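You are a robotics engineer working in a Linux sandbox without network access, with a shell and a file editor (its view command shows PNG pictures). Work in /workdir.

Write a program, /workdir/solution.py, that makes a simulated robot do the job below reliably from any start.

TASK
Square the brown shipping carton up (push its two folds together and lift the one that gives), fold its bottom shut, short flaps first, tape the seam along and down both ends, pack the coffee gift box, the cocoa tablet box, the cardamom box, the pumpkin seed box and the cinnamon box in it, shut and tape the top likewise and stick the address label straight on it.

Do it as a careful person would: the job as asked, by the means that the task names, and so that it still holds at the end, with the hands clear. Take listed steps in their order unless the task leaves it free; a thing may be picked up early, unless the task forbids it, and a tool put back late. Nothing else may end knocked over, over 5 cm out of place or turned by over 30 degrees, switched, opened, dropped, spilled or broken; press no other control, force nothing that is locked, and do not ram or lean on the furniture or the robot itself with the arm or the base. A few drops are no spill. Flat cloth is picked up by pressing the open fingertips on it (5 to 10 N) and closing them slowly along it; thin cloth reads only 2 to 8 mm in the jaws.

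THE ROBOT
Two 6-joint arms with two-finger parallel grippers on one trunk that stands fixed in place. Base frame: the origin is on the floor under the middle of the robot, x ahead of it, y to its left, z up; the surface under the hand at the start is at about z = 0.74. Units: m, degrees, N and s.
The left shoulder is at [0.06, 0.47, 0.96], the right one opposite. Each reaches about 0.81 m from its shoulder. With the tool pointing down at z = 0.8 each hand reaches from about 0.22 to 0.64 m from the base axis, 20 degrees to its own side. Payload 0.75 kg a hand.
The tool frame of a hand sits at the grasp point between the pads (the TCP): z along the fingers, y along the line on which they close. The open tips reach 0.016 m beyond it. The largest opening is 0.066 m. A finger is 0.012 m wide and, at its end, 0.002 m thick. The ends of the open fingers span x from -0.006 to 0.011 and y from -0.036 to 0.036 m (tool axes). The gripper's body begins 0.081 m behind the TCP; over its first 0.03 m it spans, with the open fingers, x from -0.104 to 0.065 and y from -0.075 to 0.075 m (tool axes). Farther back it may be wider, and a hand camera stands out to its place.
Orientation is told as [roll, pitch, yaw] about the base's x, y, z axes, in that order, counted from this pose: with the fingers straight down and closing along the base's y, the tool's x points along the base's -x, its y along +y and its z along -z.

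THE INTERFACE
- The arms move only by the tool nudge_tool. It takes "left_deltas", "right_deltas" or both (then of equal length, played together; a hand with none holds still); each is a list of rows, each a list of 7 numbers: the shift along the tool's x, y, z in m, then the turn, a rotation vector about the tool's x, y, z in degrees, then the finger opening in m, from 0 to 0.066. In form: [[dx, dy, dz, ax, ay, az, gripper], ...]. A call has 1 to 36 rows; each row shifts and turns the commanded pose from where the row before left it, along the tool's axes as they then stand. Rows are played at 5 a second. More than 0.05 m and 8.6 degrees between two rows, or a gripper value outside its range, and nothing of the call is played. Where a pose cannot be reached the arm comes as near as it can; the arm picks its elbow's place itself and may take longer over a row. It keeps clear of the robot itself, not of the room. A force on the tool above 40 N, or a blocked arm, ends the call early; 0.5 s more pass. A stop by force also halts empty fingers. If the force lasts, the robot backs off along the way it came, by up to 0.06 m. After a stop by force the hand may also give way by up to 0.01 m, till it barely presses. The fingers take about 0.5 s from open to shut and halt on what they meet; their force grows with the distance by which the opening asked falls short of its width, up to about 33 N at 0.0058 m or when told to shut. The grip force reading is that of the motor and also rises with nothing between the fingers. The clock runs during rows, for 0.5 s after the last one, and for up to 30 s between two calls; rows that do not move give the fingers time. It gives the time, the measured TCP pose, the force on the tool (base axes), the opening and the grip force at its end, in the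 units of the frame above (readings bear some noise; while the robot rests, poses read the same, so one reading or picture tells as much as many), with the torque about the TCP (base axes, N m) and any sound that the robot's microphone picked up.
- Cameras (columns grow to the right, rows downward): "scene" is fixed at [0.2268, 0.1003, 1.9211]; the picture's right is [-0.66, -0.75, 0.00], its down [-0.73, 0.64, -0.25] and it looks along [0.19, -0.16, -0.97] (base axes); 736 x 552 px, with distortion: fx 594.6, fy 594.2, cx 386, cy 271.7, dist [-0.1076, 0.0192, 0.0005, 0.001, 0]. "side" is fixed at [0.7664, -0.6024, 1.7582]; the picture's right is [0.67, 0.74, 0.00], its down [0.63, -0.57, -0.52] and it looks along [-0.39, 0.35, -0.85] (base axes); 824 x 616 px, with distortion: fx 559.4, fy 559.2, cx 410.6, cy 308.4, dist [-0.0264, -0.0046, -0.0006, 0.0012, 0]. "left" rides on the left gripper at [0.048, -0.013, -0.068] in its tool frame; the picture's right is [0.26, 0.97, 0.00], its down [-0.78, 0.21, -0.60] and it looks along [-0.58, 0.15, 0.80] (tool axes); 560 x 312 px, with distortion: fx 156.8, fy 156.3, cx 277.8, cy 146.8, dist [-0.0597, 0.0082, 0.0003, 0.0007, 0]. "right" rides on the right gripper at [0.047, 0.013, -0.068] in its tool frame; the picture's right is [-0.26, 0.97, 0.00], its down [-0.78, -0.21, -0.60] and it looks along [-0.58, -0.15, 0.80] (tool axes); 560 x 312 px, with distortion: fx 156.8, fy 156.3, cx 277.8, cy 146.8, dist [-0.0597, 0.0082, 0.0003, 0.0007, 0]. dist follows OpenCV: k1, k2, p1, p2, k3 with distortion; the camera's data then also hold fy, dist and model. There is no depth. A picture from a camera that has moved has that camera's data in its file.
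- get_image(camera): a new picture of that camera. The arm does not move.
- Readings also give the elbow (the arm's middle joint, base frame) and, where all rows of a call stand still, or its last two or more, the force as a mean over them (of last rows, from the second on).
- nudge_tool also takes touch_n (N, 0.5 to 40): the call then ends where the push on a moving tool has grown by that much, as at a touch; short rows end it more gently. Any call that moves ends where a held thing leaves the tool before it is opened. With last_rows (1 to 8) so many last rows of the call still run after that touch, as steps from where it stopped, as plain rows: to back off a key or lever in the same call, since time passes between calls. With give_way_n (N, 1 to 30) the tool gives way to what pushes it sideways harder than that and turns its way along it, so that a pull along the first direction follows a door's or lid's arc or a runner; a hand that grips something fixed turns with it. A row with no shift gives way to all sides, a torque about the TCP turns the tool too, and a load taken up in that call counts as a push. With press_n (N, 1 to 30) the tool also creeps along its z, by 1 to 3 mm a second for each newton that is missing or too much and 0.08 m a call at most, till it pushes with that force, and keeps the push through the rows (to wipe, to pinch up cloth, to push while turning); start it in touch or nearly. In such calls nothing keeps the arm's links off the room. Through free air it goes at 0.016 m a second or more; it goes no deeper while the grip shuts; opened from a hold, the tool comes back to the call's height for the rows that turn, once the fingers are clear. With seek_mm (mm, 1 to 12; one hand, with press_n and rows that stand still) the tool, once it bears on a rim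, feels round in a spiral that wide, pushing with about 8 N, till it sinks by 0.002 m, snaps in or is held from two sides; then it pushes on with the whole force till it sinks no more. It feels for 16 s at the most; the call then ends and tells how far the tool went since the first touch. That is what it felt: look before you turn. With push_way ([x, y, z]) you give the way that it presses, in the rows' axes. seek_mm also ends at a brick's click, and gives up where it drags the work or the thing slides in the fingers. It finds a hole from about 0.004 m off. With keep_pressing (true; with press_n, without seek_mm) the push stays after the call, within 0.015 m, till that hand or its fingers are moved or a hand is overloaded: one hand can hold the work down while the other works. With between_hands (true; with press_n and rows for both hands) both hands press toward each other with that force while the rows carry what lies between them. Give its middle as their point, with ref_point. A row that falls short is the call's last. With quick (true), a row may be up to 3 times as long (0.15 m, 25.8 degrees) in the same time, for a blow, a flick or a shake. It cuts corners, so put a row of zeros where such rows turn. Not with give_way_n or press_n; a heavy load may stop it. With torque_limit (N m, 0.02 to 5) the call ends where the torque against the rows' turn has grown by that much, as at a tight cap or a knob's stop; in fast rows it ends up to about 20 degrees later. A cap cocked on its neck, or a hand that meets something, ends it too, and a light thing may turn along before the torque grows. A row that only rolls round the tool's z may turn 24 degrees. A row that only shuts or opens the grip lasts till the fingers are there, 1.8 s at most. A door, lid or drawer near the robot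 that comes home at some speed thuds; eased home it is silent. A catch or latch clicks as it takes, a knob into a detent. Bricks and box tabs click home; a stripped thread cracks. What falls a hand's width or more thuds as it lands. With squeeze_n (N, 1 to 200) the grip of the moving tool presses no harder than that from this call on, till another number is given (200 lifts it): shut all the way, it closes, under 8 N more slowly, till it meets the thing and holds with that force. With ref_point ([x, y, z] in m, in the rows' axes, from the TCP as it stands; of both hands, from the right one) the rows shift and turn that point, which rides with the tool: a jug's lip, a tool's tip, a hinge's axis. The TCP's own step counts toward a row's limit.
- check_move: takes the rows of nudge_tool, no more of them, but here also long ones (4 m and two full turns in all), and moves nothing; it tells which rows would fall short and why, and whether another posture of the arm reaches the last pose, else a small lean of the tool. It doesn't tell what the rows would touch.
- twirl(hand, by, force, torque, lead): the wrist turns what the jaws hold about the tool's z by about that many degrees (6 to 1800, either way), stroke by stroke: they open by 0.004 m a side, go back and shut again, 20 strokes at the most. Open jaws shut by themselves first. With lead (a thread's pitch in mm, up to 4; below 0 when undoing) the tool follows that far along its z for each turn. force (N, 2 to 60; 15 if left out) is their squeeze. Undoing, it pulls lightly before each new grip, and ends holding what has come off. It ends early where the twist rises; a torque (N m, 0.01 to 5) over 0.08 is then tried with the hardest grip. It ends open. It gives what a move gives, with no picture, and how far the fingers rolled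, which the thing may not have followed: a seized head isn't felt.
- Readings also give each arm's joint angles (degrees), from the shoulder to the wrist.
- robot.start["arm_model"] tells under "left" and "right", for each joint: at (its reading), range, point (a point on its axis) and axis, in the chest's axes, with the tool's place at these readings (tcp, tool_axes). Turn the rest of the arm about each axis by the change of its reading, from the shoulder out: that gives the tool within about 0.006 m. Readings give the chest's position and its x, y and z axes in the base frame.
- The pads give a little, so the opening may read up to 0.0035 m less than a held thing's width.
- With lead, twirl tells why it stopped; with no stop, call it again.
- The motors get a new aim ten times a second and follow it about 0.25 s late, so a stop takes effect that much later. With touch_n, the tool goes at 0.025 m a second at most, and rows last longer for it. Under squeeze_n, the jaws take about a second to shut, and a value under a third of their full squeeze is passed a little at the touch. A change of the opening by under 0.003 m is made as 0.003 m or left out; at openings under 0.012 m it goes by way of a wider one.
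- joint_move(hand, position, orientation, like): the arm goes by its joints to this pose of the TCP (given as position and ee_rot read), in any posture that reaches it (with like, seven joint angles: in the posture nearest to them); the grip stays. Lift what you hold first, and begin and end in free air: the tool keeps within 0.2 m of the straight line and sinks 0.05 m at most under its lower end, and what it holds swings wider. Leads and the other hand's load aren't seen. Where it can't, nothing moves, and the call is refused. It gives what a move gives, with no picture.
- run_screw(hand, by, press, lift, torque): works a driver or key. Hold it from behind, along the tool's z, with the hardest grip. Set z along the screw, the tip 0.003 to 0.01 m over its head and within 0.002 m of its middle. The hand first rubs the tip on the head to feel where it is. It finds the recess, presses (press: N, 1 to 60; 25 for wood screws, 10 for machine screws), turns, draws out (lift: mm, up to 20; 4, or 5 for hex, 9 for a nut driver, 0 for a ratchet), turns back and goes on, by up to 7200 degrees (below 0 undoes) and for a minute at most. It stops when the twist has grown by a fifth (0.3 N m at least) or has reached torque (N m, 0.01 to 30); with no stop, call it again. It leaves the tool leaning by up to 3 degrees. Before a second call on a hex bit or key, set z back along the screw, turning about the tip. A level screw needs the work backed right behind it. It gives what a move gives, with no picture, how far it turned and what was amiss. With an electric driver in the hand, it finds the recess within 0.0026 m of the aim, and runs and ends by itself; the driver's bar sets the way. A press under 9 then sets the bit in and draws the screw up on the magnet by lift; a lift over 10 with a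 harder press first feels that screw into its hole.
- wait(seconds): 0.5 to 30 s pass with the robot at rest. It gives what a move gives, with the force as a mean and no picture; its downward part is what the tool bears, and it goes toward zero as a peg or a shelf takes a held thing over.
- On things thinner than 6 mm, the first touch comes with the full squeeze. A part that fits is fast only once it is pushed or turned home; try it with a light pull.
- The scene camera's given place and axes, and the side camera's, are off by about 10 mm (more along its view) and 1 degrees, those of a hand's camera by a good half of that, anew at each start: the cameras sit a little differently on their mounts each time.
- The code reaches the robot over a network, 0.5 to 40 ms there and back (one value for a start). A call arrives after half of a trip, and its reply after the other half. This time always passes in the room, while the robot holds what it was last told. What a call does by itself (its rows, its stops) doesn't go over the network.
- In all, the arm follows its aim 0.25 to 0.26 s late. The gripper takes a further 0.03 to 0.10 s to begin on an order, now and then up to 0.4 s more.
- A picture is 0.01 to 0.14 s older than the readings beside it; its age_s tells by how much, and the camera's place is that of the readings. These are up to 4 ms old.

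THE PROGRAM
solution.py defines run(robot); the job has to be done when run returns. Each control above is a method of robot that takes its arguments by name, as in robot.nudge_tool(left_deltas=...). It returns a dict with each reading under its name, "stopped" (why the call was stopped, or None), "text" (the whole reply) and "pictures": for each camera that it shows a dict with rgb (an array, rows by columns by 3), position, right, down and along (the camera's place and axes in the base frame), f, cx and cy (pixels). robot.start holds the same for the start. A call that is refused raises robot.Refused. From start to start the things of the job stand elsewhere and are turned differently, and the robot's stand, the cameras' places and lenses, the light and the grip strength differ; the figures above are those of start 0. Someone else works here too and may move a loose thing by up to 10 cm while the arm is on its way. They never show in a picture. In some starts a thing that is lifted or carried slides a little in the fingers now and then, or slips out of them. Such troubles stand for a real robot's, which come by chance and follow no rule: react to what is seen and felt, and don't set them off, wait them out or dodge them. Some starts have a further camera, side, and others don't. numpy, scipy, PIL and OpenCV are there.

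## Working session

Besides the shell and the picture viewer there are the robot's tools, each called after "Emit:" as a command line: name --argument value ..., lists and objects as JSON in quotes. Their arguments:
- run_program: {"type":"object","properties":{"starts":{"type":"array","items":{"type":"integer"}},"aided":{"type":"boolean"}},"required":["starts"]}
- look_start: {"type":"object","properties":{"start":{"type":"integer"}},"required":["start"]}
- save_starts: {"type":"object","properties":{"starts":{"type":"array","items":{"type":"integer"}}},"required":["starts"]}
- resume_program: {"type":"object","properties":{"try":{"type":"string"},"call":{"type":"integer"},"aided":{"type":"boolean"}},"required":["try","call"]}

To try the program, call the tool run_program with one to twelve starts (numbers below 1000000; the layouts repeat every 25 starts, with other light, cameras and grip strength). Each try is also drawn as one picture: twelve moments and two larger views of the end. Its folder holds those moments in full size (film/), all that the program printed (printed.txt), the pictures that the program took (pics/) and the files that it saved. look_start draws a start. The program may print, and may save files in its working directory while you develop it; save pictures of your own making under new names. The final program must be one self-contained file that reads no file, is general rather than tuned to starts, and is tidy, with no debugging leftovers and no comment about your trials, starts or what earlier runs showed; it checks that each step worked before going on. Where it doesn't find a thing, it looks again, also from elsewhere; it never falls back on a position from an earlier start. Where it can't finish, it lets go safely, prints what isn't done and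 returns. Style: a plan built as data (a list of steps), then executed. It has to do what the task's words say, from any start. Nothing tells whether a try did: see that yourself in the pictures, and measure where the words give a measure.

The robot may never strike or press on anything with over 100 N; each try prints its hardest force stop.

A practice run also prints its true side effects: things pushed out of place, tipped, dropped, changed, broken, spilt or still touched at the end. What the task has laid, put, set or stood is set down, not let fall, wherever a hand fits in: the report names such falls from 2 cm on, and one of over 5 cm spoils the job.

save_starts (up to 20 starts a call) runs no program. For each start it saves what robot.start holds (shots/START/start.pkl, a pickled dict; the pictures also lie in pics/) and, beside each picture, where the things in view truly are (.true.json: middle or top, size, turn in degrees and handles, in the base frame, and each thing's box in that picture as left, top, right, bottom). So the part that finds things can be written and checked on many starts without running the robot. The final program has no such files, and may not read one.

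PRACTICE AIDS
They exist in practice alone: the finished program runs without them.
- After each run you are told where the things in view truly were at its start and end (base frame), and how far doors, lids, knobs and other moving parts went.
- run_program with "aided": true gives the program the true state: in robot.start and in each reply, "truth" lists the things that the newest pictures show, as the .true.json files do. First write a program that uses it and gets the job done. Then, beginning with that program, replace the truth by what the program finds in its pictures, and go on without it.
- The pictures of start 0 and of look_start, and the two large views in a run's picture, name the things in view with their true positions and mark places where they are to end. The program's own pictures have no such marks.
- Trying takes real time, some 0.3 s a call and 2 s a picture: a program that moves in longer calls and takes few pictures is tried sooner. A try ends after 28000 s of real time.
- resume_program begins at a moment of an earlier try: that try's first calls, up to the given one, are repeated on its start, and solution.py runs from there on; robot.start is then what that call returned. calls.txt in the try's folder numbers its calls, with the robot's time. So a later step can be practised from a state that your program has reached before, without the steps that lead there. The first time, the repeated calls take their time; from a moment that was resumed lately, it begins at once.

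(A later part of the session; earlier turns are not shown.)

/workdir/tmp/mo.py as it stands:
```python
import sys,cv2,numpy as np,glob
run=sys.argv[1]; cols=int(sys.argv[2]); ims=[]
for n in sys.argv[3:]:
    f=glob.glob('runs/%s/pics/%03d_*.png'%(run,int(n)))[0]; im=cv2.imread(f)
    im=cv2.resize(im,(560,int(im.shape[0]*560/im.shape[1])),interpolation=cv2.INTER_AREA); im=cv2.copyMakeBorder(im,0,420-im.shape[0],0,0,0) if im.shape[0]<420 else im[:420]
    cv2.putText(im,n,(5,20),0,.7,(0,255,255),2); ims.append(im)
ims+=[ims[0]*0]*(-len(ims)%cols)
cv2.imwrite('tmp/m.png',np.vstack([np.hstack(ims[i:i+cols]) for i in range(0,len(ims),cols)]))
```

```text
The carton is packed, taped and labelled.

start 90014: the program ran to its end; ended at 1103 s after 473 calls; force stops 0; side effects: none; picture: runs/145_start90014/film.png
truly, at the start (base frame, m): coffee gift box middle [0.348, 0.309, 0.76], turned -66.0 degrees; brown shipping carton inside top [0.425, 0.065, 0.828], turned -90.0 degrees; cocoa tablet box middle [0.344, 0.411, 0.758], turned 107.0 degrees; cardamom box middle [0.481, 0.485, 0.755], turned -56.0 degrees; pumpkin seed box middle [0.365, -0.539, 0.756], turned 101.0 degrees; cinnamon box middle [0.563, -0.525, 0.754], turned -74.0 degrees; address label middle [0.58, 0.31, 0.815], turned -90.0 degrees; label feeder middle [0.606, 0.31, 0.777], turned -90.0 degrees; brown shipping carton left bottom flap middle [0.38, 0.1, 0.749], turned to 0.0 degrees (shut 90.0, open 0.0); brown shipping carton left wall middle [0.47, 0.1, 0.749], turned to 2.0 degrees (shut 90.0, open 0.0); brown shipping carton back bottom flap middle [0.376, -0.105, 0.752], turned to 0.0 degrees (shut 90.0, open 0.0); brown shipping carton right bottom flap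 middle [0.38, -0.14, 0.745], turned to -0.0 degrees (shut 90.0, open 0.0); brown shipping carton front bottom flap middle [0.376, 0.065, 0.742], turned to 0.0 degrees (shut 90.0, open 0.0); brown shipping carton left top flap middle [0.56, 0.1, 0.749], turned to 0.0 degrees (shut 90.0, open 0.0); brown shipping carton back wall middle [0.47, -0.105, 0.752], turned to 178.0 degrees (shut 90.0, open 0.0); brown shipping carton right wall middle [0.47, -0.14, 0.745], turned to 2.0 degrees (shut 90.0, open 0.0)
truly, at the end (base frame, m): brown shipping carton middle [0.383, -0.139, 0.792], turned 159.0 degrees; coffee gift box middle [0.453, -0.123, 0.767], turned 68.0 degrees; brown shipping carton inside top [0.414, -0.058, 0.748], turned 159.0 degrees; cardamom box middle [0.388, -0.005, 0.762], turned -111.0 degrees; pumpkin seed box middle [0.479, -0.037, 0.763], turned -116.0 degrees; cinnamon box middle [0.478, -0.045, 0.793], turned -110.0 degrees; address label middle [0.434, -0.022, 0.845], turned -110.0 degrees
truly, parts that move: brown shipping carton left bottom flap turns from 90 (shut) to 0 (open) degrees: 0 at the start, -1 to 172 on the way, 89.7 at the end; brown shipping carton left wall turns from 90 (shut) to 0 (open) degrees: 2 at the start, 2 to 135 on the way, 91.9 at the end; brown shipping carton back bottom flap turns from 90 (shut) to 0 (open) degrees: 0 at the start, -5.6 to 90.3 on the way, 90 at the end; brown shipping carton right bottom flap turns from 90 (shut) to 0 (open) degrees: -0 at the start, -0.5 to 172 on the way, 89.7 at the end; brown shipping carton front bottom flap turns from 90 (shut) to 0 (open) degrees: 0 at the start, -1.5 to 90.4 on the way, 90 at the end; brown shipping carton left top flap turns from 90 (shut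) to 0 (open) degrees: 0 at the start, -1.3 to 104.8 on the way, 90 at the end; brown shipping carton back wall turns from 90 (shut) to 0 (open) degrees: 178 at the start, 45 to 178 on the way, 88.1 at the end; brown shipping carton right wall turns from 90 (shut) to 0 (open) degrees: 2 at the start, 2 to 135 on the way, 91.9 at the end
The carton is packed, taped and labelled.

start 90015: the program ran to its end; ended at 1119 s after 490 calls; force stops 0; side effects: none; picture: runs/145_start90015/film.png
truly, at the start (base frame, m): coffee gift box middle [0.365, 0.305, 0.76], turned -90.0 degrees; brown shipping carton inside top [0.425, 0.115, 0.828], turned -90.0 degrees; cocoa tablet box middle [0.421, 0.382, 0.758], turned 91.0 degrees; cardamom box middle [0.312, 0.538, 0.755], turned 78.0 degrees; pumpkin seed box middle [0.354, -0.439, 0.756], turned -13.0 degrees; cinnamon box middle [0.477, -0.503, 0.754], turned 84.0 degrees; address label middle [0.58, 0.36, 0.815], turned -90.0 degrees; brown shipping carton back bottom flap middle [0.376, -0.055, 0.752], turned to 0.0 degrees (shut 90.0, open 0.0); brown shipping carton right bottom flap middle [0.38, -0.09, 0.745], turned to -0.0 degrees (shut 90.0, open 0.0); brown shipping carton back wall middle [0.47, -0.055, 0.752], turned to 178.0 degrees (shut 90.0, open 0.0); brown shipping carton right wall middle [0.47, -0.09, 0.745], turned to 2.0 degrees (shut 90.0, open 0.0); brown shipping carton left bottom flap middle [0.38, 0.15, 0.749], turned to 0.0 degrees (shut 90.0, open 0.0); brown shipping carton left wall middle [0.47, 0.15, 0.749], turned to 2.0 degrees (shut 90.0, open 0.0); brown shipping carton front bottom flap middle [0.376, 0.115, 0.742], turned to 0.0 degrees (shut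 90.0, open 0.0); brown shipping carton back top flap middle [0.564, -0.055, 0.752], turned to 0.0 degrees (shut 90.0, open 0.0); brown shipping carton right top flap middle [0.56, -0.09, 0.745], turned to -0.0 degrees (shut 90.0, open 0.0)
truly, at the end (base frame, m): brown shipping carton middle [0.394, -0.144, 0.792], turned 159.0 degrees; coffee gift box middle [0.459, -0.132, 0.767], turned 70.0 degrees; brown shipping carton inside top [0.425, -0.063, 0.748], turned 159.0 degrees; cocoa tablet box middle [0.359, -0.09, 0.765], turned 70.0 degrees; cardamom box middle [0.4, -0.012, 0.762], turned 69.0 degrees; pumpkin seed box middle [0.49, -0.041, 0.763], turned 70.0 degrees; cinnamon box middle [0.489, -0.052, 0.793], turned -110.0 degrees; address label middle [0.441, -0.03, 0.845], turned -110.0 degrees
truly, parts that move: brown shipping carton back bottom flap turns from 90 (shut) to 0 (open) degrees: 0 at the start, -7.3 to 90.4 on the way, 90 at the end; brown shipping carton right bottom flap turns from 90 (shut) to 0 (open) degrees: -0 at the start, -0.1 to 172 on the way, 89.8 at the end; brown shipping carton back wall turns from 90 (shut) to 0 (open) degrees: 178 at the start, 45 to 178 on the way, 88 at the end; brown shipping carton right wall turns from 90 (shut) to 0 (open) degrees: 2 at the start, 2 to 135 on the way, 92 at the end; brown shipping carton left bottom flap turns from 90 (shut) to 0 (open) degrees: 0 at the start, -0.5 to 172 on the way, 89.7 at the end; brown shipping carton left wall turns from 90 (shut) to 0 (open) degrees: 2 at the start, 2 to 135 on the way, 92 at the end; brown shipping carton front bottom flap turns from 90 (shut) to 0 (open) degrees: 0 at the start, -1.4 to 90.3 on the way, 90 at the end; brown shipping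 carton back top flap turns from 90 (shut) to 0 (open) degrees: 0 at the start, -0.8 to 90.3 on the way, 90.1 at the end
The carton is packed, taped and labelled.

start 90017: the program ran to its end; ended at 1080 s after 457 calls; force stops 0; side effects: none; picture: runs/145_start90017/film.png
truly, at the start (base frame, m): coffee gift box middle [0.452, 0.223, 0.76], turned 104.0 degrees; brown shipping carton inside top [0.446, 0.045, 0.828], turned -94.0 degrees; cocoa tablet box middle [0.379, 0.37, 0.758], turned 171.0 degrees; cardamom box middle [0.468, 0.445, 0.755], turned 178.0 degrees; pumpkin seed box middle [0.331, -0.456, 0.756], turned 93.0 degrees; cinnamon box middle [0.453, -0.439, 0.754], turned -101.0 degrees; address label middle [0.627, 0.302, 0.815], turned -119.0 degrees; brown shipping carton back bottom flap middle [0.386, -0.121, 0.752], turned to 0.0 degrees (shut 90.0, open 0.0); brown shipping carton right bottom flap middle [0.387, -0.156, 0.745], turned to -0.0 degrees (shut 90.0, open 0.0); brown shipping carton back wall middle [0.479, -0.127, 0.752], turned to 178.0 degrees (shut 90.0, open 0.0); brown shipping carton front bottom flap middle [0.397, 0.049, 0.742], turned to 0.0 degrees (shut 90.0, open 0.0); brown shipping carton right wall middle [0.477, -0.162, 0.745], turned to 2.0 degrees (shut 90.0, open 0.0); brown shipping carton left bottom flap middle [0.403, 0.083, 0.749], turned to 0.0 degrees (shut 90.0, open 0.0); brown shipping carton left wall middle [0.493, 0.077, 0.749], turned to 2.0 degrees (shut 90.0, open 0.0); brown shipping carton back top flap middle [0.573, -0.133, 0.752], turned to 0.0 degrees (shut 90.0, open 0.0); brown shipping carton right top flap middle [0.567, -0.168, 0.745], turned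 to -0.0 degrees (shut 90.0, open 0.0)
truly, at the end (base frame, m): brown shipping carton middle [0.394, -0.125, 0.792], turned 161.0 degrees; coffee gift box middle [0.469, -0.111, 0.767], turned -108.0 degrees; brown shipping carton inside top [0.423, -0.043, 0.748], turned 161.0 degrees; cocoa tablet box middle [0.354, -0.068, 0.765], turned -111.0 degrees; cardamom box middle [0.394, 0.011, 0.762], turned 70.0 degrees; pumpkin seed box middle [0.49, -0.018, 0.763], turned -110.0 degrees; cinnamon box middle [0.482, -0.029, 0.793], turned 73.0 degrees; address label middle [0.437, -0.008, 0.845], turned -110.0 degrees
truly, parts that move: brown shipping carton back bottom flap turns from 90 (shut) to 0 (open) degrees: 0 at the start, -7.5 to 90.4 on the way, 90 at the end; brown shipping carton right bottom flap turns from 90 (shut) to 0 (open) degrees: -0 at the start, -0.7 to 172 on the way, 89.7 at the end; brown shipping carton back wall turns from 90 (shut) to 0 (open) degrees: 178 at the start, 45 to 178 on the way, 88.1 at the end; brown shipping carton front bottom flap turns from 90 (shut) to 0 (open) degrees: 0 at the start, -1.2 to 90.4 on the way, 90 at the end; brown shipping carton right wall turns from 90 (shut) to 0 (open) degrees: 2 at the start, 2 to 135 on the way, 91.9 at the end; brown shipping carton left bottom flap turns from 90 (shut) to 0 (open) degrees: 0 at the start, -0.7 to 172 on the way, 89.7 at the end; brown shipping carton left wall turns from 90 (shut) to 0 (open) degrees: 2 at the start, 2 to 135 on the way, 92 at the end; brown shipping carton back top flap turns from 90 (shut) to 0 (open) degrees: 0 at the start, -1.2 to 90.3 on the way, 90.3 at the end
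The carton is packed, taped and labelled.

start 90018: the program ran to its end; ended at 1110 s after 483 calls; force stops 0; side effects: none; picture: runs/145_start90018/film.png
truly, at the start (base frame, m): brown shipping carton middle [0.47, 0.065, 0.742], turned -90.0 degrees; coffee gift box middle [0.374, 0.431, 0.76], turned 115.0 degrees; brown shipping carton inside top [0.425, 0.065, 0.828], turned -90.0 degrees; cocoa tablet box middle [0.344, 0.289, 0.758], turned 29.0 degrees; cardamom box middle [0.499, 0.476, 0.755], turned -13.0 degrees; pumpkin seed box middle [0.341, -0.486, 0.756], turned -132.0 degrees; cinnamon box middle [0.518, -0.547, 0.754], turned -114.0 degrees; address label middle [0.58, 0.31, 0.815], turned -90.0 degrees; brown shipping carton back bottom flap middle [0.376, -0.105, 0.752], turned to 0.0 degrees (shut 90.0, open 0.0); brown shipping carton right bottom flap middle [0.38, -0.14, 0.745], turned to -0.0 degrees (shut 90.0, open 0.0); brown shipping carton back wall middle [0.47, -0.105, 0.752], turned to 178.0 degrees (shut 90.0, open 0.0); brown shipping carton right wall middle [0.47, -0.14, 0.745], turned to 2.0 degrees (shut 90.0, open 0.0); brown shipping carton left bottom flap middle [0.38, 0.1, 0.749], turned to 0.0 degrees (shut 90.0, open 0.0); label feeder middle [0.606, 0.31, 0.777], turned -90.0 degrees; brown shipping carton left wall middle [0.47, 0.1, 0.749], turned to 2.0 degrees (shut 90.0, open 0.0); brown shipping carton front bottom flap middle [0.376, 0.065, 0.742], turned to 0.0 degrees (shut 90.0, open 0.0)
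truly, at the end (base frame, m): brown shipping carton middle [0.383, -0.132, 0.792], turned 162.0 degrees; coffee gift box middle [0.455, -0.114, 0.767], turned -106.0 degrees; cocoa tablet box middle [0.344, -0.075, 0.765], turned 72.0 degrees; cardamom box middle [0.386, 0.004, 0.762], turned -108.0 degrees; pumpkin seed box middle [0.476, -0.025, 0.763], turned 72.0 degrees; cinnamon box middle [0.476, -0.038, 0.793], turned -105.0 degrees; address label middle [0.426, -0.011, 0.845], turned -108.0 degrees
truly, parts that move: brown shipping carton back bottom flap turns from 90 (shut) to 0 (open) degrees: 0 at the start, -4 to 90.3 on the way, 90 at the end; brown shipping carton right bottom flap turns from 90 (shut) to 0 (open) degrees: -0 at the start, -0.2 to 172 on the way, 89.7 at the end; brown shipping carton back wall turns from 90 (shut) to 0 (open) degrees: 178 at the start, 45 to 178 on the way, 88 at the end; brown shipping carton right wall turns from 90 (shut) to 0 (open) degrees: 2 at the start, 2 to 135 on the way, 92 at the end; brown shipping carton left bottom flap turns from 90 (shut) to 0 (open) degrees: 0 at the start, -0.1 to 172 on the way, 89.7 at the end; brown shipping carton left wall turns from 90 (shut) to 0 (open) degrees: 2 at the start, 2 to 135 on the way, 92 at the end; brown shipping carton front bottom flap turns from 90 (shut) to 0 (open) degrees: 0 at the start, -0.9 to 90.3 on the way, 90 at the end; brown shipping carton left top flap turns from 90 (shut) to 0 (open) degrees: 0 at the start, -1.3 to 102.9 on the way, 90 at the end
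The carton is packed, taped and labelled.

start 90019: the program ran to its end; ended at 1087 s after 478 calls; force stops 0; side effects: none; picture: runs/145_start90019/film.png
truly, at the start (base frame, m): coffee gift box middle [0.527, 0.46, 0.76], turned -98.0 degrees; brown shipping carton inside top [0.43, 0.085, 0.828], turned -85.0 degrees; cocoa tablet box middle [0.446, 0.326, 0.758], turned 78.0 degrees; cardamom box middle [0.361, 0.478, 0.755], turned -12.0 degrees; pumpkin seed box middle [0.347, -0.441, 0.756], turned -52.0 degrees; cinnamon box middle [0.464, -0.55, 0.754], turned -140.0 degrees; address label middle [0.656, 0.28, 0.815], turned -91.0 degrees; brown shipping carton back bottom flap middle [0.397, -0.089, 0.752], turned to 0.0 degrees (shut 90.0, open 0.0); brown shipping carton right bottom flap middle [0.405, -0.124, 0.745], turned to -0.0 degrees (shut 90.0, open 0.0); brown shipping carton back wall middle [0.491, -0.08, 0.752], turned to 178.0 degrees (shut 90.0, open 0.0); brown shipping carton right wall middle [0.494, -0.115, 0.745], turned to 2.0 degrees (shut 90.0, open 0.0); brown shipping carton left bottom flap middle [0.382, 0.115, 0.749], turned to 0.0 degrees (shut 90.0, open 0.0); brown shipping carton front bottom flap middle [0.381, 0.08, 0.742], turned to 0.0 degrees (shut 90.0, open 0.0); brown shipping carton left wall middle [0.471, 0.124, 0.749], turned to 2.0 degrees (shut 90.0, open 0.0); brown shipping carton back top flap middle [0.584, -0.071, 0.752], turned to 0.0 degrees (shut 90.0, open 0.0); brown shipping carton right top flap middle [0.584, -0.107, 0.745], turned to -0.0 degrees (shut 90.0, open 0.0)
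truly, at the end (base frame, m): brown shipping carton middle [0.408, -0.129, 0.792], turned 159.0 degrees; coffee gift box middle [0.473, -0.11, 0.767], turned 69.0 degrees; brown shipping carton inside top [0.439, -0.048, 0.748], turned 159.0 degrees; cocoa tablet box middle [0.37, -0.073, 0.765], turned 71.0 degrees; cardamom box middle [0.416, 0.009, 0.762], turned -112.0 degrees; pumpkin seed box middle [0.512, -0.029, 0.763], turned 70.0 degrees; cinnamon box middle [0.507, -0.032, 0.793], turned 71.0 degrees; address label middle [0.452, -0.012, 0.845], turned -112.0 degrees
truly, parts that move: brown shipping carton back bottom flap turns from 90 (shut) to 0 (open) degrees: 0 at the start, -6.9 to 90.4 on the way, 90 at the end; brown shipping carton right bottom flap turns from 90 (shut) to 0 (open) degrees: -0 at the start, -0.4 to 172 on the way, 89.8 at the end; brown shipping carton back wall turns from 90 (shut) to 0 (open) degrees: 178 at the start, 45 to 178 on the way, 88.7 at the end; brown shipping carton right wall turns from 90 (shut) to 0 (open) degrees: 2 at the start, 2 to 135 on the way, 91.3 at the end; brown shipping carton left bottom flap turns from 90 (shut) to 0 (open) degrees: 0 at the start, -0.9 to 172 on the way, 89.7 at the end; brown shipping carton front bottom flap turns from 90 (shut) to 0 (open) degrees: 0 at the start, -0.6 to 90.4 on the way, 90 at the end; brown shipping carton left wall turns from 90 (shut) to 0 (open) degrees: 2 at the start, 2 to 135 on the way, 91.3 at the end; brown shipping carton back top flap turns from 90 (shut) to 0 (open) degrees: 0 at the start, -1.5 to 90.3 on the way, 90.1 at the end
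The carton is packed, taped and labelled.
```

```bash
cd /workdir; cmp solution.py tmp/solution_145.py && echo is145; for r in 145_start90009 145_start90010; do echo == $r; cat runs/$r/printed.txt; grep -n -v -E '^[0-9]+ [0-9.]+ s [a-z_]+$' runs/$r/calls.txt | head; ls runs/$r/pics | grep png | sed 's/.png//' | tr '\n' ' ' | sed 's/_scene/s/g;s/_left/l/g;s/_right/r/g' | fold -w 220; echo; done; cat src/k_fallen.py
```

```text
is145
== 145_start90009
Trouble: the pumpkin seed box is not between the fingers
Trouble: the tape gun has slipped from the fingers
The carton is packed, taped and labelled.
000l 000r 000s 000_side 005s 008l 010l 013l 015l 018l 020l 024r 027r 029r 032r 035r 037r 040s 054s 055l 056r 074s 075l 076r 090s 091l 092r 107s 108l 109r 127s 128l 129r 141s 142l 143r 156s 158s 161r 181s 182l 188s 189l 2
02s 228s 230l 231r 245s 246l 247r 260s 261l 262r 272s 273l 274r 276s 280l 284l 297s 299s 303l 307l 319s 321s 325l 329l 341s 343s 346r 348r 357s 358l 359r 362s 366r 370r 383s 385s 388r 391r 404s 415s 416l 417r 433s 445s 4
47s 450r 469s 470l 471r 473s 475r 482s 484r 491s 493r 506s 508r 526s 538s 540s 543r 557s 558l 564s 565l 577s 605s 607l 608r 611s 615l 625s 647s 
== 145_start90010
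Trouble: the tape gun has slipped from the fingers
The carton is packed, taped and labelled.
000l 000r 000s 000_side 005s 008l 010l 013l 015l 018l 020l 024r 027r 029r 032r 035r 037r 040s 059s 060l 061r 075s 076l 077r 093s 094l 095r 114s 115l 116r 128s 129l 130r 143s 145s 148r 167s 168l 174s 175l 188s 215s 217l 2
18r 232s 233l 234r 246s 247l 248r 258s 259l 260r 262s 266l 268l 282s 284s 287l 291l 303s 305s 309l 311l 324s 326s 328r 332r 344s 346s 349r 353r 366s 377s 378l 379r 395s 407s 409s 412r 429s 430l 431r 433s 435r 453s 465s 4
67s 471r 489s 490l 496s 497l 509s 534s 536l 537r 540s 544l 558s 579s 


# --------------------------------------------------------------------------- things that have fallen

def find_fallen_gun(job, rests):
    """The gun in that one of the ways of coming to rest which shows best, from above and from the right hand."""
    arm, views, guns = job.rig.right, [job.eyes.look()], [on_table(fallen_gun, *rest) for rest in 2 * rests]
    inside = grid([1], *[(-0.7, 0, 0.7)] * 3)

    def merit(gun):
        share = search(views, gun, around(gun, 0.04, 0.005, 20, 4), 0.005)
        return share * np.prod([evidence(view, "red", inside @ gun.blocks[:1]) for view in views])

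    for gun, yaw in zip(guns, np.repeat((0, 180), len(rests))):
        cores = inside @ gun.blocks - gun.centre
        signs = ("red", cores[0]), ("not table", np.vstack(cores)[::7]), ("table", np.vstack([cores[0] + 0.06 * Y, cores[0] - 0.06 * Y]))
        spots = spots_of(views[0], job.all_but("tape gun"), job.near_edge, "red", gun.blocks[0, 0, 2], 0.96)
        places = turned(spots[spots[:, 1] < 0.2], yaw + np.arange(-90, 90, 6))
        if len(places):
            put(gun, places[np.argmax(sum(evidence(views[0], colour, laid(points, places)) for colour, points in signs))])
    reel = flat(max(guns, key=merit).blocks[-1, 0])
    job.rig.swing(right=Pose(reel - 0.08 * unit(reel - flat(arm.shoulder)) + Z, DOWN, OPEN))
    views.append(job.eyes.look("right"))
    merits = [*map(merit, guns)]
    gun = guns[np.argmax(merits)]
    gun.spread[3:] = 5, 4, 0.01  # it may be propped up on something
    fit([(view, gun) for view in views], [gun], (8, 4, 3))
    fallenlog(job, 'gun', views, guns, merits)
    require(max(merits) > 0.05, "the tape gun is not to be found")
    return gun


def shove(job, top, way):
    """Press on that point of a thing with the fingers shut, and draw them by the way; returns whether it was felt."""
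    rig, pose = job.rig, tips_at(top - 0.02 * Z, DOWN, 0)
    rig.swing(right=[shifted(pose, 0.14 * Z), shifted(pose, 0.05 * Z)])
    rig.settle("right")
    rig.move(right=pose, step=0.008)
    gunlog('pressed')
    felt = rig.right.lag[2] > 0.006
    rig.move(right=[shifted(pose, way), shifted(pose, way + 0.12 * Z)], step=0.008)
    rig.swing(right=PARKED)
    return felt


def carry_gun_back(job, gun, end):
    """Lift the gun by the end of its handle, so that it swings down between the fingers, and lay it down the right side up."""
    rig, arm, home = job.rig, job.rig.right, job.gun_place
    ahead, others = home.R[:, 0], np.vstack([job.all_but("tape gun"), gun.blocks[1:]])

    def path(spin):
        grasp = Pose(end, rot_z(gun.yaw + gun.prior[3] + spin) @ GRIP.R, 0)
        upright = Pose(vec(0.42, home.p[1], 1.09), rot_z(spin) @ home.R, 0)
        down = [Pose(home.p + (0.195 - 0.28 * cos(pitch)) * ahead + 0.28 * sin(pitch) * Z,
                     rotation(0.8 * pitch * np.cross(ahead, Z)) @ upright.R, 0) for pitch in range(70, -1, -10)]
        return ([grasp, shifted(grasp, 0.12 * Z), shifted(grasp, 0.32 * Z + 0.3 * flat(upright.p - end))],
                [upright, shifted(down[0], 0.06 * Z)], down)

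    def merit(paths):
        twist = max(abs(arm.joints_for(arm.eased(pose))[5]) for pose in sum(paths, []))
        return min(170 - twist, 10) + 1000 * min(clearance(hand_at(arm.eased(paths[0][0])), others)[0], 0.01)

    up, across, down = max(map(path, (0, 180)), key=merit)
    grasp = arm.eased(up[0]._replace(gap=0.06))
    rig.swing(right=[shifted(grasp, 0.2 * Z), backed(grasp, 0.06)])
    rig.settle("right")
    rig.move(right=grasp, step=0.008)
    rig.grip(right=0)
    gunlog('shut')
    if holds_gun(arm):
        rig.move(right=up[1:], step=0.012)
        gunlog('up')
    if holds_gun(arm):
        rig.move(right=across, step=0.015, by_joints=True)
        gunlog('across')
        rig.move(right=down, step=0.01)
        gunlog('down')
    rig.grip(right=0.055)
    rig.move(right=backed(arm.goal, 0.12), step=0.015)
    rig.swing(right=PARKED)


def retrieve_gun(job):
    """If the tape gun has slipped from the fingers, get it to lie in its place again."""
    arm, home, rests = job.rig.right, job.gun_place, GUN_RESTS
    if not home:
        return
    for attempt in range(6):
        gun, rests = find_fallen_gun(job, rests), GUN_RESTS
        end, reel, roll = gun.blocks[0, 0] - 0.65 * gun.blocks[0, 1], gun.blocks[-1, 0], gun.prior[3]
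        end[2] = max(end[2] + 0.005, TABLE + gun.prior[5])
        if roll % 180:
            way = heading(gun.yaw + roll)
            if not shove(job, reel + 0.055 * Z + 0.008 * way, 0.09 * way):
                rests = GUN_RESTS[:2]
        elif roll == 0 and norm(flat(gun.centre - home.p)) < 0.09 and heading(gun.yaw) @ home.R[:, 0] > cos(20):
            put(job.loose["tape gun"], gun.value[:3])
            job.gun_place = None
            return job.rig.swing(right=PARKED)
        elif arm.strain(Pose(end, DOWN)) > (0.14 if roll or attempt > 1 else 0.08):  # it may not slide any nearer
            shove(job, reel + 0.028 * Z, flat(home.p + 0.06 * home.R[:, 0] - reel))
        else:
            carry_gun_back(job, gun, end)
    raise Trouble("the tape gun does not lie in its place")
```

```bash
cd /workdir && python tools/ends.py 145 0 12
```

```text
(no output)
```

View /workdir/tmp/m.png

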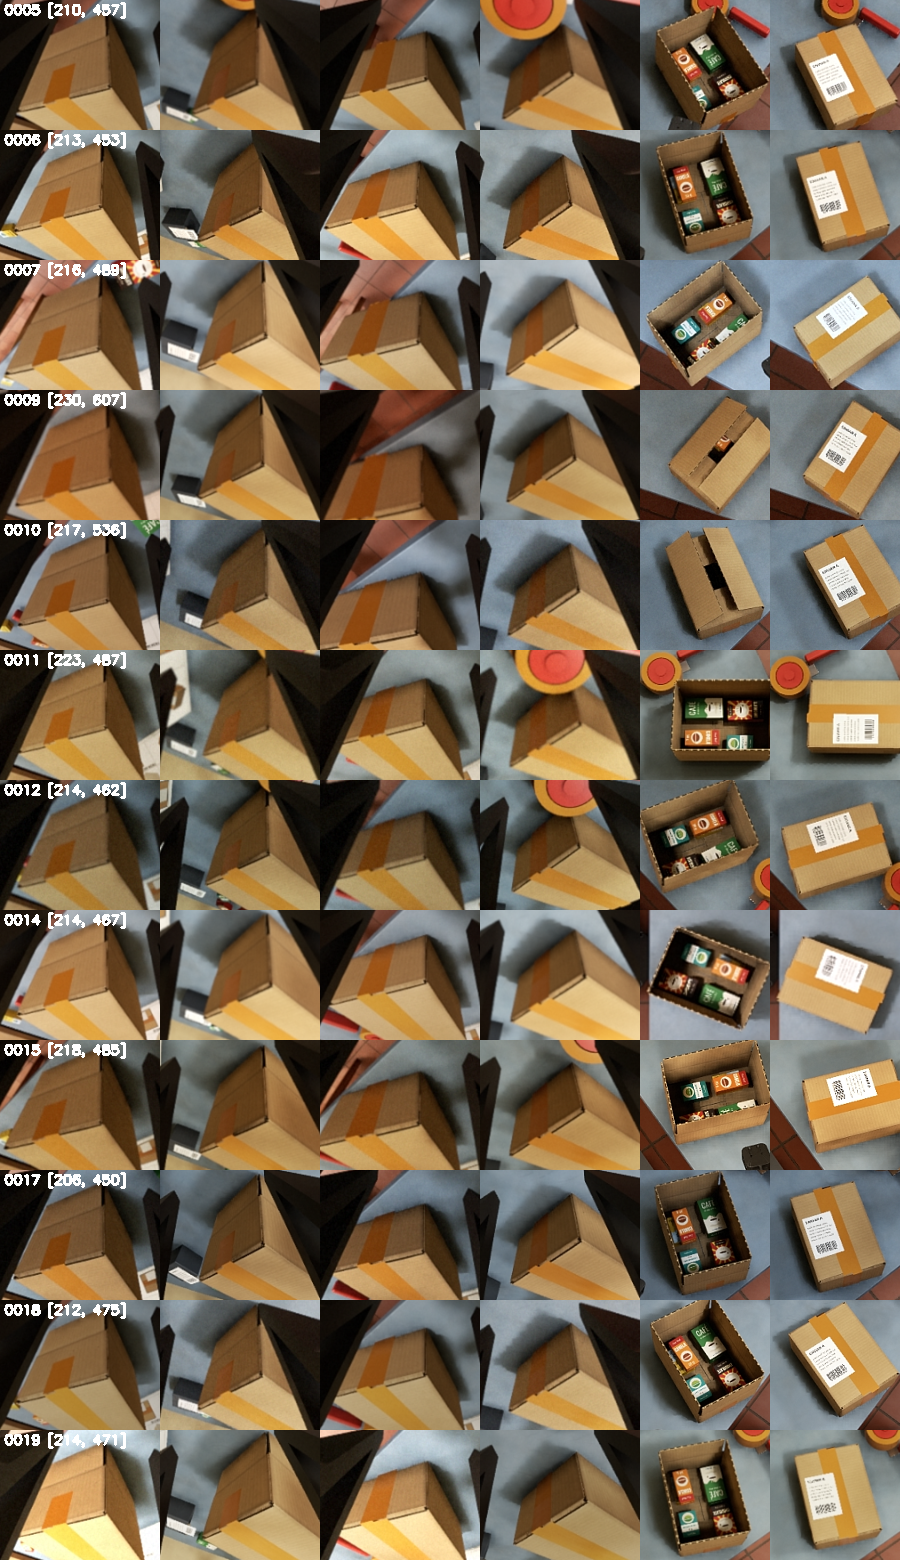

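```bash
cd /workdir && python tmp/mo.py 145_start90009 4 447 450 469 473 && cp tmp/m.png tmp/m1.png && python tmp/mo.py 145_start90010 4 409 412 429 433 && python - <<'E'
import cv2,numpy as np
cv2.imwrite('/workdir/tmp/m.png',cv2.resize(np.vstack([cv2.imread('/workdir/tmp/m1.png'),cv2.imread('/workdir/tmp/m.png')]),None,fx=.8,fy=.8,interpolation=cv2.INTER_AREA))
E
show(){ awk -v a=$2 -v b=$3 '{d=$2-p; p=$2; if($1>=a&&$1<=b) printf "%s:%s(%.1f) ",$1,substr($4,1,5),d}' runs/$1/calls.txt; echo; }
show 145_start90009 405 450; echo; show 145_start90010 380 420; ls runs/145_start90009 runs/145_start90009/film
```

```text
405:nudge(4.1) 406:get_i(0.0) 407:nudge(1.3) 408:get_i(0.0) 409:nudge(7.0) 410:nudge(0.9) 411:get_i(0.0) 412:nudge(1.6) 413:nudge(1.7) 414:nudge(1.7) 415:nudge(7.6) 416:nudge(1.3) 417:nudge(0.9) 418:nudge(7.8) 419:nudge(0.7) 420:joint(2.0) 421:nudge(0.9) 422:nudge(0.9) 423:nudge(1.7) 424:nudge(1.5) 425:nudge(3.3) 426:nudge(2.9) 427:nudge(6.6) 428:nudge(3.5) 429:get_i(0.0) 430:get_i(0.2) 431:get_i(0.0) 432:nudge(7.9) 433:get_i(0.0) 434:nudge(5.4) 435:get_i(0.0) 436:nudge(3.8) 437:nudge(0.9) 438:nudge(0.9) 439:nudge(2.1) 440:nudge(5.9) 441:nudge(4.8) 442:get_i(0.0) 443:nudge(5.9) 444:get_i(0.0) 445:nudge(3.9) 446:nudge(0.9) 447:nudge(0.9) 448:nudge(2.1) 449:nudge(7.6) 450:nudge(3.7) 

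380:joint(0.7) 381:nudge(0.9) 382:nudge(1.0) 383:nudge(2.1) 384:nudge(1.5) 385:nudge(3.3) 386:nudge(5.0) 387:nudge(6.4) 388:nudge(3.5) 389:get_i(0.0) 390:get_i(0.2) 391:get_i(0.1) 392:nudge(7.5) 393:get_i(0.0) 394:nudge(5.2) 395:get_i(0.0) 396:nudge(4.3) 397:nudge(7.0) 398:nudge(1.4) 399:nudge(0.9) 400:nudge(0.9) 401:nudge(7.4) 402:nudge(3.1) 403:nudge(2.4) 404:nudge(3.8) 405:nudge(7.7) 406:nudge(4.5) 407:nudge(1.6) 408:nudge(3.3) 409:nudge(2.3) 410:nudge(4.8) 411:joint(0.7) 412:get_i(0.0) 413:nudge(4.4) 414:nudge(1.3) 415:nudge(0.9) 416:nudge(0.9) 417:nudge(5.8) 418:nudge(1.5) 419:nudge(2.0) 420:nudge(1.3) 
runs/145_start90009:
calls.txt
film
film.png
pics
printed.txt
solution.py

runs/145_start90009/film:
00_0s.png
01_105s.png
02_252s.png
03_512s.png
04_631s.png
05_754s.png
06_868s.png
07_958s.png
08_1117s.png
09_1185s.png
10_1299s.png
11_1405s.png
```

View /workdir/tmp/m.png

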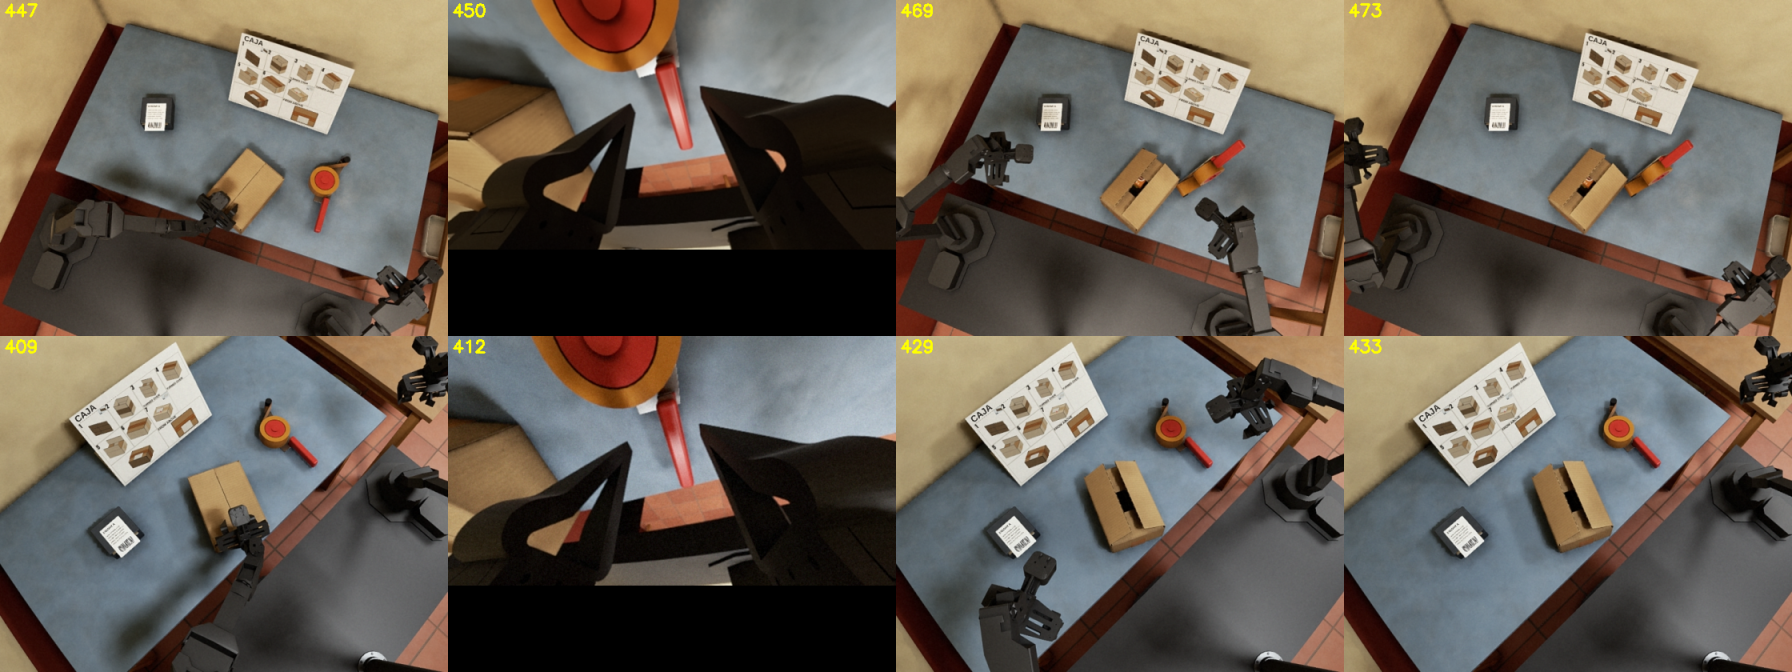

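```bash
cd /workdir && show(){ awk -v a=$2 -v b=$3 '{d=$2-p; p=$2; if($1>=a&&$1<=b) printf "%s:%s(%.1f) ",$1,substr($4,1,5),d}' runs/$1/calls.txt; echo; }
show 145_start90010 360 390; show 145_start90010 126 150; show 145_start90009 134 156; show 145_start90006 130 150
cat > solution.py <<'E'
def run(robot):
    r = robot.start
    print(r["text"][:900])
E
```

```text
360:nudge(0.9) 361:nudge(5.6) 362:nudge(1.6) 363:nudge(1.9) 364:nudge(1.6) 365:nudge(2.5) 366:nudge(1.0) 367:nudge(4.1) 368:get_i(0.0) 369:nudge(1.4) 370:get_i(0.0) 371:nudge(6.8) 372:nudge(0.9) 373:get_i(0.0) 374:nudge(1.6) 375:nudge(1.8) 376:nudge(1.7) 377:nudge(2.2) 378:nudge(7.0) 379:nudge(1.3) 380:joint(0.7) 381:nudge(0.9) 382:nudge(1.0) 383:nudge(2.1) 384:nudge(1.5) 385:nudge(3.3) 386:nudge(5.0) 387:nudge(6.4) 388:nudge(3.5) 389:get_i(0.0) 390:get_i(0.2) 
126:nudge(0.9) 127:nudge(1.8) 128:nudge(7.8) 129:nudge(0.7) 130:nudge(1.3) 131:nudge(0.9) 132:nudge(7.8) 133:nudge(0.9) 134:joint(1.8) 135:nudge(0.9) 136:nudge(0.9) 137:nudge(4.1) 138:nudge(1.0) 139:nudge(0.9) 140:get_i(0.0) 141:get_i(0.3) 142:nudge(3.1) 143:nudge(2.4) 144:nudge(1.3) 145:nudge(1.5) 146:nudge(4.4) 147:get_i(0.0) 148:get_i(0.2) 149:nudge(2.4) 150:nudge(2.8) 
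134:nudge(0.9) 135:get_i(0.0) 136:nudge(1.6) 137:nudge(1.8) 138:nudge(0.9) 139:nudge(0.9) 140:nudge(1.7) 141:nudge(7.8) 142:nudge(1.3) 143:nudge(0.9) 144:nudge(0.9) 145:nudge(7.7) 146:nudge(0.7) 147:joint(1.8) 148:nudge(0.9) 149:nudge(0.9) 150:nudge(4.1) 151:nudge(0.9) 152:nudge(0.9) 153:get_i(0.0) 154:get_i(0.3) 155:nudge(3.1) 156:nudge(2.3) 
130:nudge(0.9) 131:nudge(0.9) 132:nudge(7.6) 133:joint(1.8) 134:nudge(0.9) 135:nudge(0.9) 136:nudge(4.2) 137:nudge(0.9) 138:get_i(0.1) 139:get_i(0.2) 140:nudge(3.2) 141:nudge(2.3) 142:nudge(1.6) 143:nudge(1.7) 144:nudge(4.4) 145:get_i(0.0) 146:get_i(0.3) 147:nudge(2.7) 148:nudge(2.8) 149:nudge(2.5) 150:nudge(2.2) 
```

Emit:
resume_program --try "145_start90009" --call 418

```text
start 90009: the program ran to its end; ended at 925 s after 0 calls; force stops 0; side effects: enc carton back top is still touched; enc carton front top is still touched; enc gun is still touched; picture: runs/146_start90009/film.png
truly, at the start (base frame, m): brown shipping carton middle [0.496, 0.037, 0.742], turned -86.0 degrees; coffee gift box middle [0.457, 0.217, 0.76], turned -97.0 degrees; brown shipping carton inside top [0.451, 0.034, 0.828], turned -86.0 degrees; cocoa tablet box middle [0.35, 0.36, 0.758], turned -121.0 degrees; cardamom box middle [0.465, 0.361, 0.755], turned -113.0 degrees; pumpkin seed box middle [0.416, -0.477, 0.756], turned 152.0 degrees; cinnamon box middle [0.621, -0.513, 0.754], turned -39.0 degrees; address label middle [0.582, 0.353, 0.815], turned -72.0 degrees; brown shipping carton back bottom flap middle [0.413, -0.138, 0.752], turned to 0.0 degrees (shut 90.0, open 0.0); brown shipping carton right bottom flap middle [0.419, -0.173, 0.745], turned to -0.0 degrees (shut 90.0, open 0.0); brown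 shipping carton front bottom flap middle [0.402, 0.031, 0.742], turned to 0.0 degrees (shut 90.0, open 0.0); brown shipping carton left bottom flap middle [0.404, 0.066, 0.749], turned to 0.0 degrees (shut 90.0, open 0.0); brown shipping carton back wall middle [0.507, -0.132, 0.752], turned to 178.0 degrees (shut 90.0, open 0.0); label feeder middle [0.606, 0.361, 0.777], turned -72.0 degrees; brown shipping carton left wall middle [0.494, 0.072, 0.749], turned to 2.0 degrees (shut 90.0, open 0.0); brown shipping carton right wall middle [0.509, -0.168, 0.745], turned to 2.0 degrees (shut 90.0, open 0.0)
truly, at the end (base frame, m): brown shipping carton middle [0.383, -0.141, 0.792], turned 159.0 degrees; coffee gift box middle [0.453, -0.129, 0.767], turned -110.0 degrees; brown shipping carton inside top [0.414, -0.06, 0.748], turned 159.0 degrees; cocoa tablet box middle [0.347, -0.088, 0.765], turned -111.0 degrees; cardamom box middle [0.388, -0.007, 0.762], turned -112.0 degrees; pumpkin seed box middle [0.479, -0.041, 0.763], turned -117.0 degrees; cinnamon box middle [0.479, -0.056, 0.793], turned -108.0 degrees; address label middle [0.582, 0.353, 0.815], turned -72.0 degrees; brown shipping carton right top flap middle [0.343, -0.034, 0.839], turned to 90.0 degrees (shut 90.0, open 0.0); red tape gun middle [0.563, -0.304, 1.342], turned 126.0 degrees; brown shipping carton back top flap middle [0.436, -0.021, 0.843], turned to 90.3 degrees (shut 90.0, open 0.0); brown shipping carton front top flap middle [0.398, -0.1, 0.843], turned to 90.3 degrees (shut 90.0, open 0.0); brown shipping carton right wall middle [0.304, -0.016, 0.792], turned to 92.0 degrees (shut 90.0, open 0.0); brown shipping carton right bottom flap middle [0.343, -0.034, 0.745], turned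 to 89.7 degrees (shut 90.0, open 0.0); brown shipping carton back wall middle [0.451, 0.019, 0.792], turned to 88.0 degrees (shut 90.0, open 0.0); brown shipping carton back bottom flap middle [0.436, -0.021, 0.742], turned to 90.0 degrees (shut 90.0, open 0.0)
truly, parts that move: brown shipping carton back bottom flap turns from 90 (shut) to 0 (open) degrees: 0 at the start, -5.1 to 90.3 on the way, 90 at the end; brown shipping carton right bottom flap turns from 90 (shut) to 0 (open) degrees: -0 at the start, -0.9 to 172 on the way, 89.7 at the end; brown shipping carton front bottom flap turns from 90 (shut) to 0 (open) degrees: 0 at the start, -1.4 to 90.4 on the way, 90 at the end; brown shipping carton left bottom flap turns from 90 (shut) to 0 (open) degrees: 0 at the start, -0.8 to 172 on the way, 89.7 at the end; brown shipping carton back wall turns from 90 (shut) to 0 (open) degrees: 178 at the start, 45 to 178 on the way, 88 at the end; brown shipping carton left wall turns from 90 (shut) to 0 (open) degrees: 2 at the start, 2 to 135 on the way, 92 at the end; brown shipping carton right wall turns from 90 (shut) to 0 (open) degrees: 2 at the start, 2 to 135 on the way, 92 at the end; brown shipping carton left top flap turns from 90 (shut) to 0 (open) degrees: 0 at the start, -1.3 to 103.9 on the way, 90 at the end
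time_s: 925.4
left_position: [0.3411, -0.0408, 0.8638]
left_ee_rot: [-4.8, -52.8, -20.8]
left_contact_force: [0.0, 0.8, 19.5]
left_ft_torque: [0.09, -0.15, 0.0]
left_finger_gap: 0.0498
left_grip_force: 0.2
left_joint angles: [72.4, 35.8, 0.0, 92.1, -76.9, 35.8, 109.3]
left_elbow: [0.1281, 0.257, 1.169]
right_position: [0.5592, -0.2878, 1.3849]
right_ee_rot: [-15.6, -89.1, 35.7]
right_contact_force: [-11.2, -4.9, -16.3]
right_ft_torque: [0.21, -0.25, 0.03]
right_finger_gap: 0.0216
right_grip_force: 24.3
right_joint angles: [20.1, 0.2, 0.0, 64.5, -0.1, 26.2, -0.2]
right_elbow: [0.117, -0.449, 1.2599]
right joints allow a turn about the tool's z of: [170.0, -170.0]
chest position: [0.0, -0.0001, 0.9601]
chest axes: [[1.0, 0.0, 0.0002], [0.0, 1.0, 0.0], [-0.0002, 0.0, 1.0]]
```

```bash
cd /workdir && cp solution.py tmp/probe.py; cp tmp/solution_139.py solution.py
```

```text
(no output)
```

```bash
cd /workdir && printf "exec(open('/workdir/dev/h.py').read())\ndef run(robot): drive(robot,None,None,4)\n" > solution.py
```

```text
(no output)
```

Emit:
run_program --starts '[90009,90010]' --aided true

```text
start 90009: the program ran to its end; ended at 1116 s after 504 calls; force stops 0; side effects: none; picture: runs/147_start90009/film.png
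truly, at the start (base frame, m): brown shipping carton middle [0.496, 0.037, 0.742], turned -86.0 degrees; coffee gift box middle [0.457, 0.217, 0.76], turned -97.0 degrees; brown shipping carton inside top [0.451, 0.034, 0.828], turned -86.0 degrees; cocoa tablet box middle [0.35, 0.36, 0.758], turned -121.0 degrees; cardamom box middle [0.465, 0.361, 0.755], turned -113.0 degrees; pumpkin seed box middle [0.416, -0.477, 0.756], turned 152.0 degrees; cinnamon box middle [0.621, -0.513, 0.754], turned -39.0 degrees; address label middle [0.582, 0.353, 0.815], turned -72.0 degrees; brown shipping carton back bottom flap middle [0.413, -0.138, 0.752], turned to 0.0 degrees (shut 90.0, open 0.0); brown shipping carton right bottom flap middle [0.419, -0.173, 0.745], turned to -0.0 degrees (shut 90.0, open 0.0); brown shipping carton front bottom flap middle [0.402, 0.031, 0.742], turned to 0.0 degrees (shut 90.0, open 0.0); brown shipping carton left bottom flap middle [0.404, 0.066, 0.749], turned to 0.0 degrees (shut 90.0, open 0.0); brown shipping carton back wall middle [0.507, -0.132, 0.752], turned to 178.0 degrees (shut 90.0, open 0.0); label feeder middle [0.606, 0.361, 0.777], turned -72.0 degrees; brown shipping carton left wall middle [0.494, 0.072, 0.749], turned to 2.0 degrees (shut 90.0, open 0.0); brown shipping carton right wall middle [0.509, -0.168, 0.745], turned to 2.0 degrees (shut 90.0, open 0.0)
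truly, at the end (base frame, m): brown shipping carton middle [0.386, -0.133, 0.792], turned 160.0 degrees; coffee gift box middle [0.451, -0.121, 0.767], turned -112.0 degrees; brown shipping carton inside top [0.416, -0.052, 0.748], turned 160.0 degrees; cocoa tablet box middle [0.349, -0.08, 0.765], turned -110.0 degrees; cardamom box middle [0.391, -0.003, 0.762], turned -110.0 degrees; pumpkin seed box middle [0.484, -0.032, 0.763], turned -114.0 degrees; cinnamon box middle [0.478, -0.041, 0.793], turned -107.0 degrees; address label middle [0.433, -0.017, 0.845], turned -109.0 degrees
truly, parts that move: brown shipping carton back bottom flap turns from 90 (shut) to 0 (open) degrees: 0 at the start, -4.3 to 90.4 on the way, 90 at the end; brown shipping carton right bottom flap turns from 90 (shut) to 0 (open) degrees: -0 at the start, -0 to 172 on the way, 89.7 at the end; brown shipping carton front bottom flap turns from 90 (shut) to 0 (open) degrees: 0 at the start, -1.8 to 90.3 on the way, 90 at the end; brown shipping carton left bottom flap turns from 90 (shut) to 0 (open) degrees: 0 at the start, -0.3 to 172 on the way, 89.7 at the end; brown shipping carton back wall turns from 90 (shut) to 0 (open) degrees: 178 at the start, 45 to 178 on the way, 88 at the end; brown shipping carton left wall turns from 90 (shut) to 0 (open) degrees: 2 at the start, 2 to 135 on the way, 92 at the end; brown shipping carton right wall turns from 90 (shut) to 0 (open) degrees: 2 at the start, 2 to 135 on the way, 92 at the end; brown shipping carton left top flap turns from 90 (shut) to 0 (open) degrees: 0 at the start, -1.4 to 105.7 on the way, 90 at the end

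start 90010: the program ran to its end; ended at 1135 s after 501 calls; force stops 0; side effects: none; picture: runs/147_start90010/film.png
truly, at the start (base frame, m): coffee gift box middle [0.365, 0.181, 0.76], turned -94.0 degrees; brown shipping carton inside top [0.425, 0.015, 0.828], turned -90.0 degrees; cocoa tablet box middle [0.34, 0.333, 0.758], turned -121.0 degrees; cardamom box middle [0.456, 0.371, 0.755], turned -172.0 degrees; pumpkin seed box middle [0.327, -0.562, 0.756], turned -43.0 degrees; cinnamon box middle [0.535, -0.588, 0.754], turned 99.0 degrees; address label middle [0.58, 0.26, 0.815], turned -90.0 degrees; brown shipping carton left bottom flap middle [0.38, 0.05, 0.749], turned to 0.0 degrees (shut 90.0, open 0.0); brown shipping carton back bottom flap middle [0.376, -0.155, 0.752], turned to 0.0 degrees (shut 90.0, open 0.0); brown shipping carton left wall middle [0.47, 0.05, 0.749], turned to 2.0 degrees (shut 90.0, open 0.0); brown shipping carton right bottom flap middle [0.38, -0.19, 0.745], turned to -0.0 degrees (shut 90.0, open 0.0); brown shipping carton front bottom flap middle [0.376, 0.015, 0.742], turned to 0.0 degrees (shut 90.0, open 0.0); brown shipping carton back wall middle [0.47, -0.155, 0.752], turned to 178.0 degrees (shut 90.0, open 0.0); label feeder middle [0.606, 0.26, 0.777], turned -90.0 degrees; brown shipping carton right wall middle [0.47, -0.19, 0.745], turned to 2.0 degrees (shut 90.0, open 0.0); brown shipping carton left top flap middle [0.56, 0.05, 0.749], turned to 0.0 degrees (shut 90.0, open 0.0)
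truly, at the end (base frame, m): brown shipping carton middle [0.392, -0.134, 0.792], turned 154.0 degrees; coffee gift box middle [0.461, -0.123, 0.767], turned 64.0 degrees; brown shipping carton inside top [0.429, -0.055, 0.748], turned 154.0 degrees; cocoa tablet box middle [0.36, -0.074, 0.765], turned -117.0 degrees; cardamom box middle [0.406, 0.002, 0.762], turned -117.0 degrees; pumpkin seed box middle [0.5, -0.041, 0.763], turned 65.0 degrees; cinnamon box middle [0.499, -0.046, 0.793], turned 65.0 degrees; address label middle [0.448, -0.019, 0.845], turned -115.0 degrees
truly, parts that move: brown shipping carton left bottom flap turns from 90 (shut) to 0 (open) degrees: 0 at the start, -0.5 to 171.2 on the way, 89.7 at the end; brown shipping carton back bottom flap turns from 90 (shut) to 0 (open) degrees: 0 at the start, -5.7 to 90.3 on the way, 90 at the end; brown shipping carton left wall turns from 90 (shut) to 0 (open) degrees: 2 at the start, 2 to 135 on the way, 91.9 at the end; brown shipping carton right bottom flap turns from 90 (shut) to 0 (open) degrees: -0 at the start, -0 to 171.2 on the way, 89.7 at the end; brown shipping carton front bottom flap turns from 90 (shut) to 0 (open) degrees: 0 at the start, -1.4 to 90.3 on the way, 90 at the end; brown shipping carton back wall turns from 90 (shut) to 0 (open) degrees: 178 at the start, 45 to 178 on the way, 88.1 at the end; brown shipping carton right wall turns from 90 (shut) to 0 (open) degrees: 2 at the start, 2 to 135 on the way, 91.9 at the end; brown shipping carton left top flap turns from 90 (shut) to 0 (open) degrees: 0 at the start, -1.3 to 111 on the way, 89.8 at the end
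```

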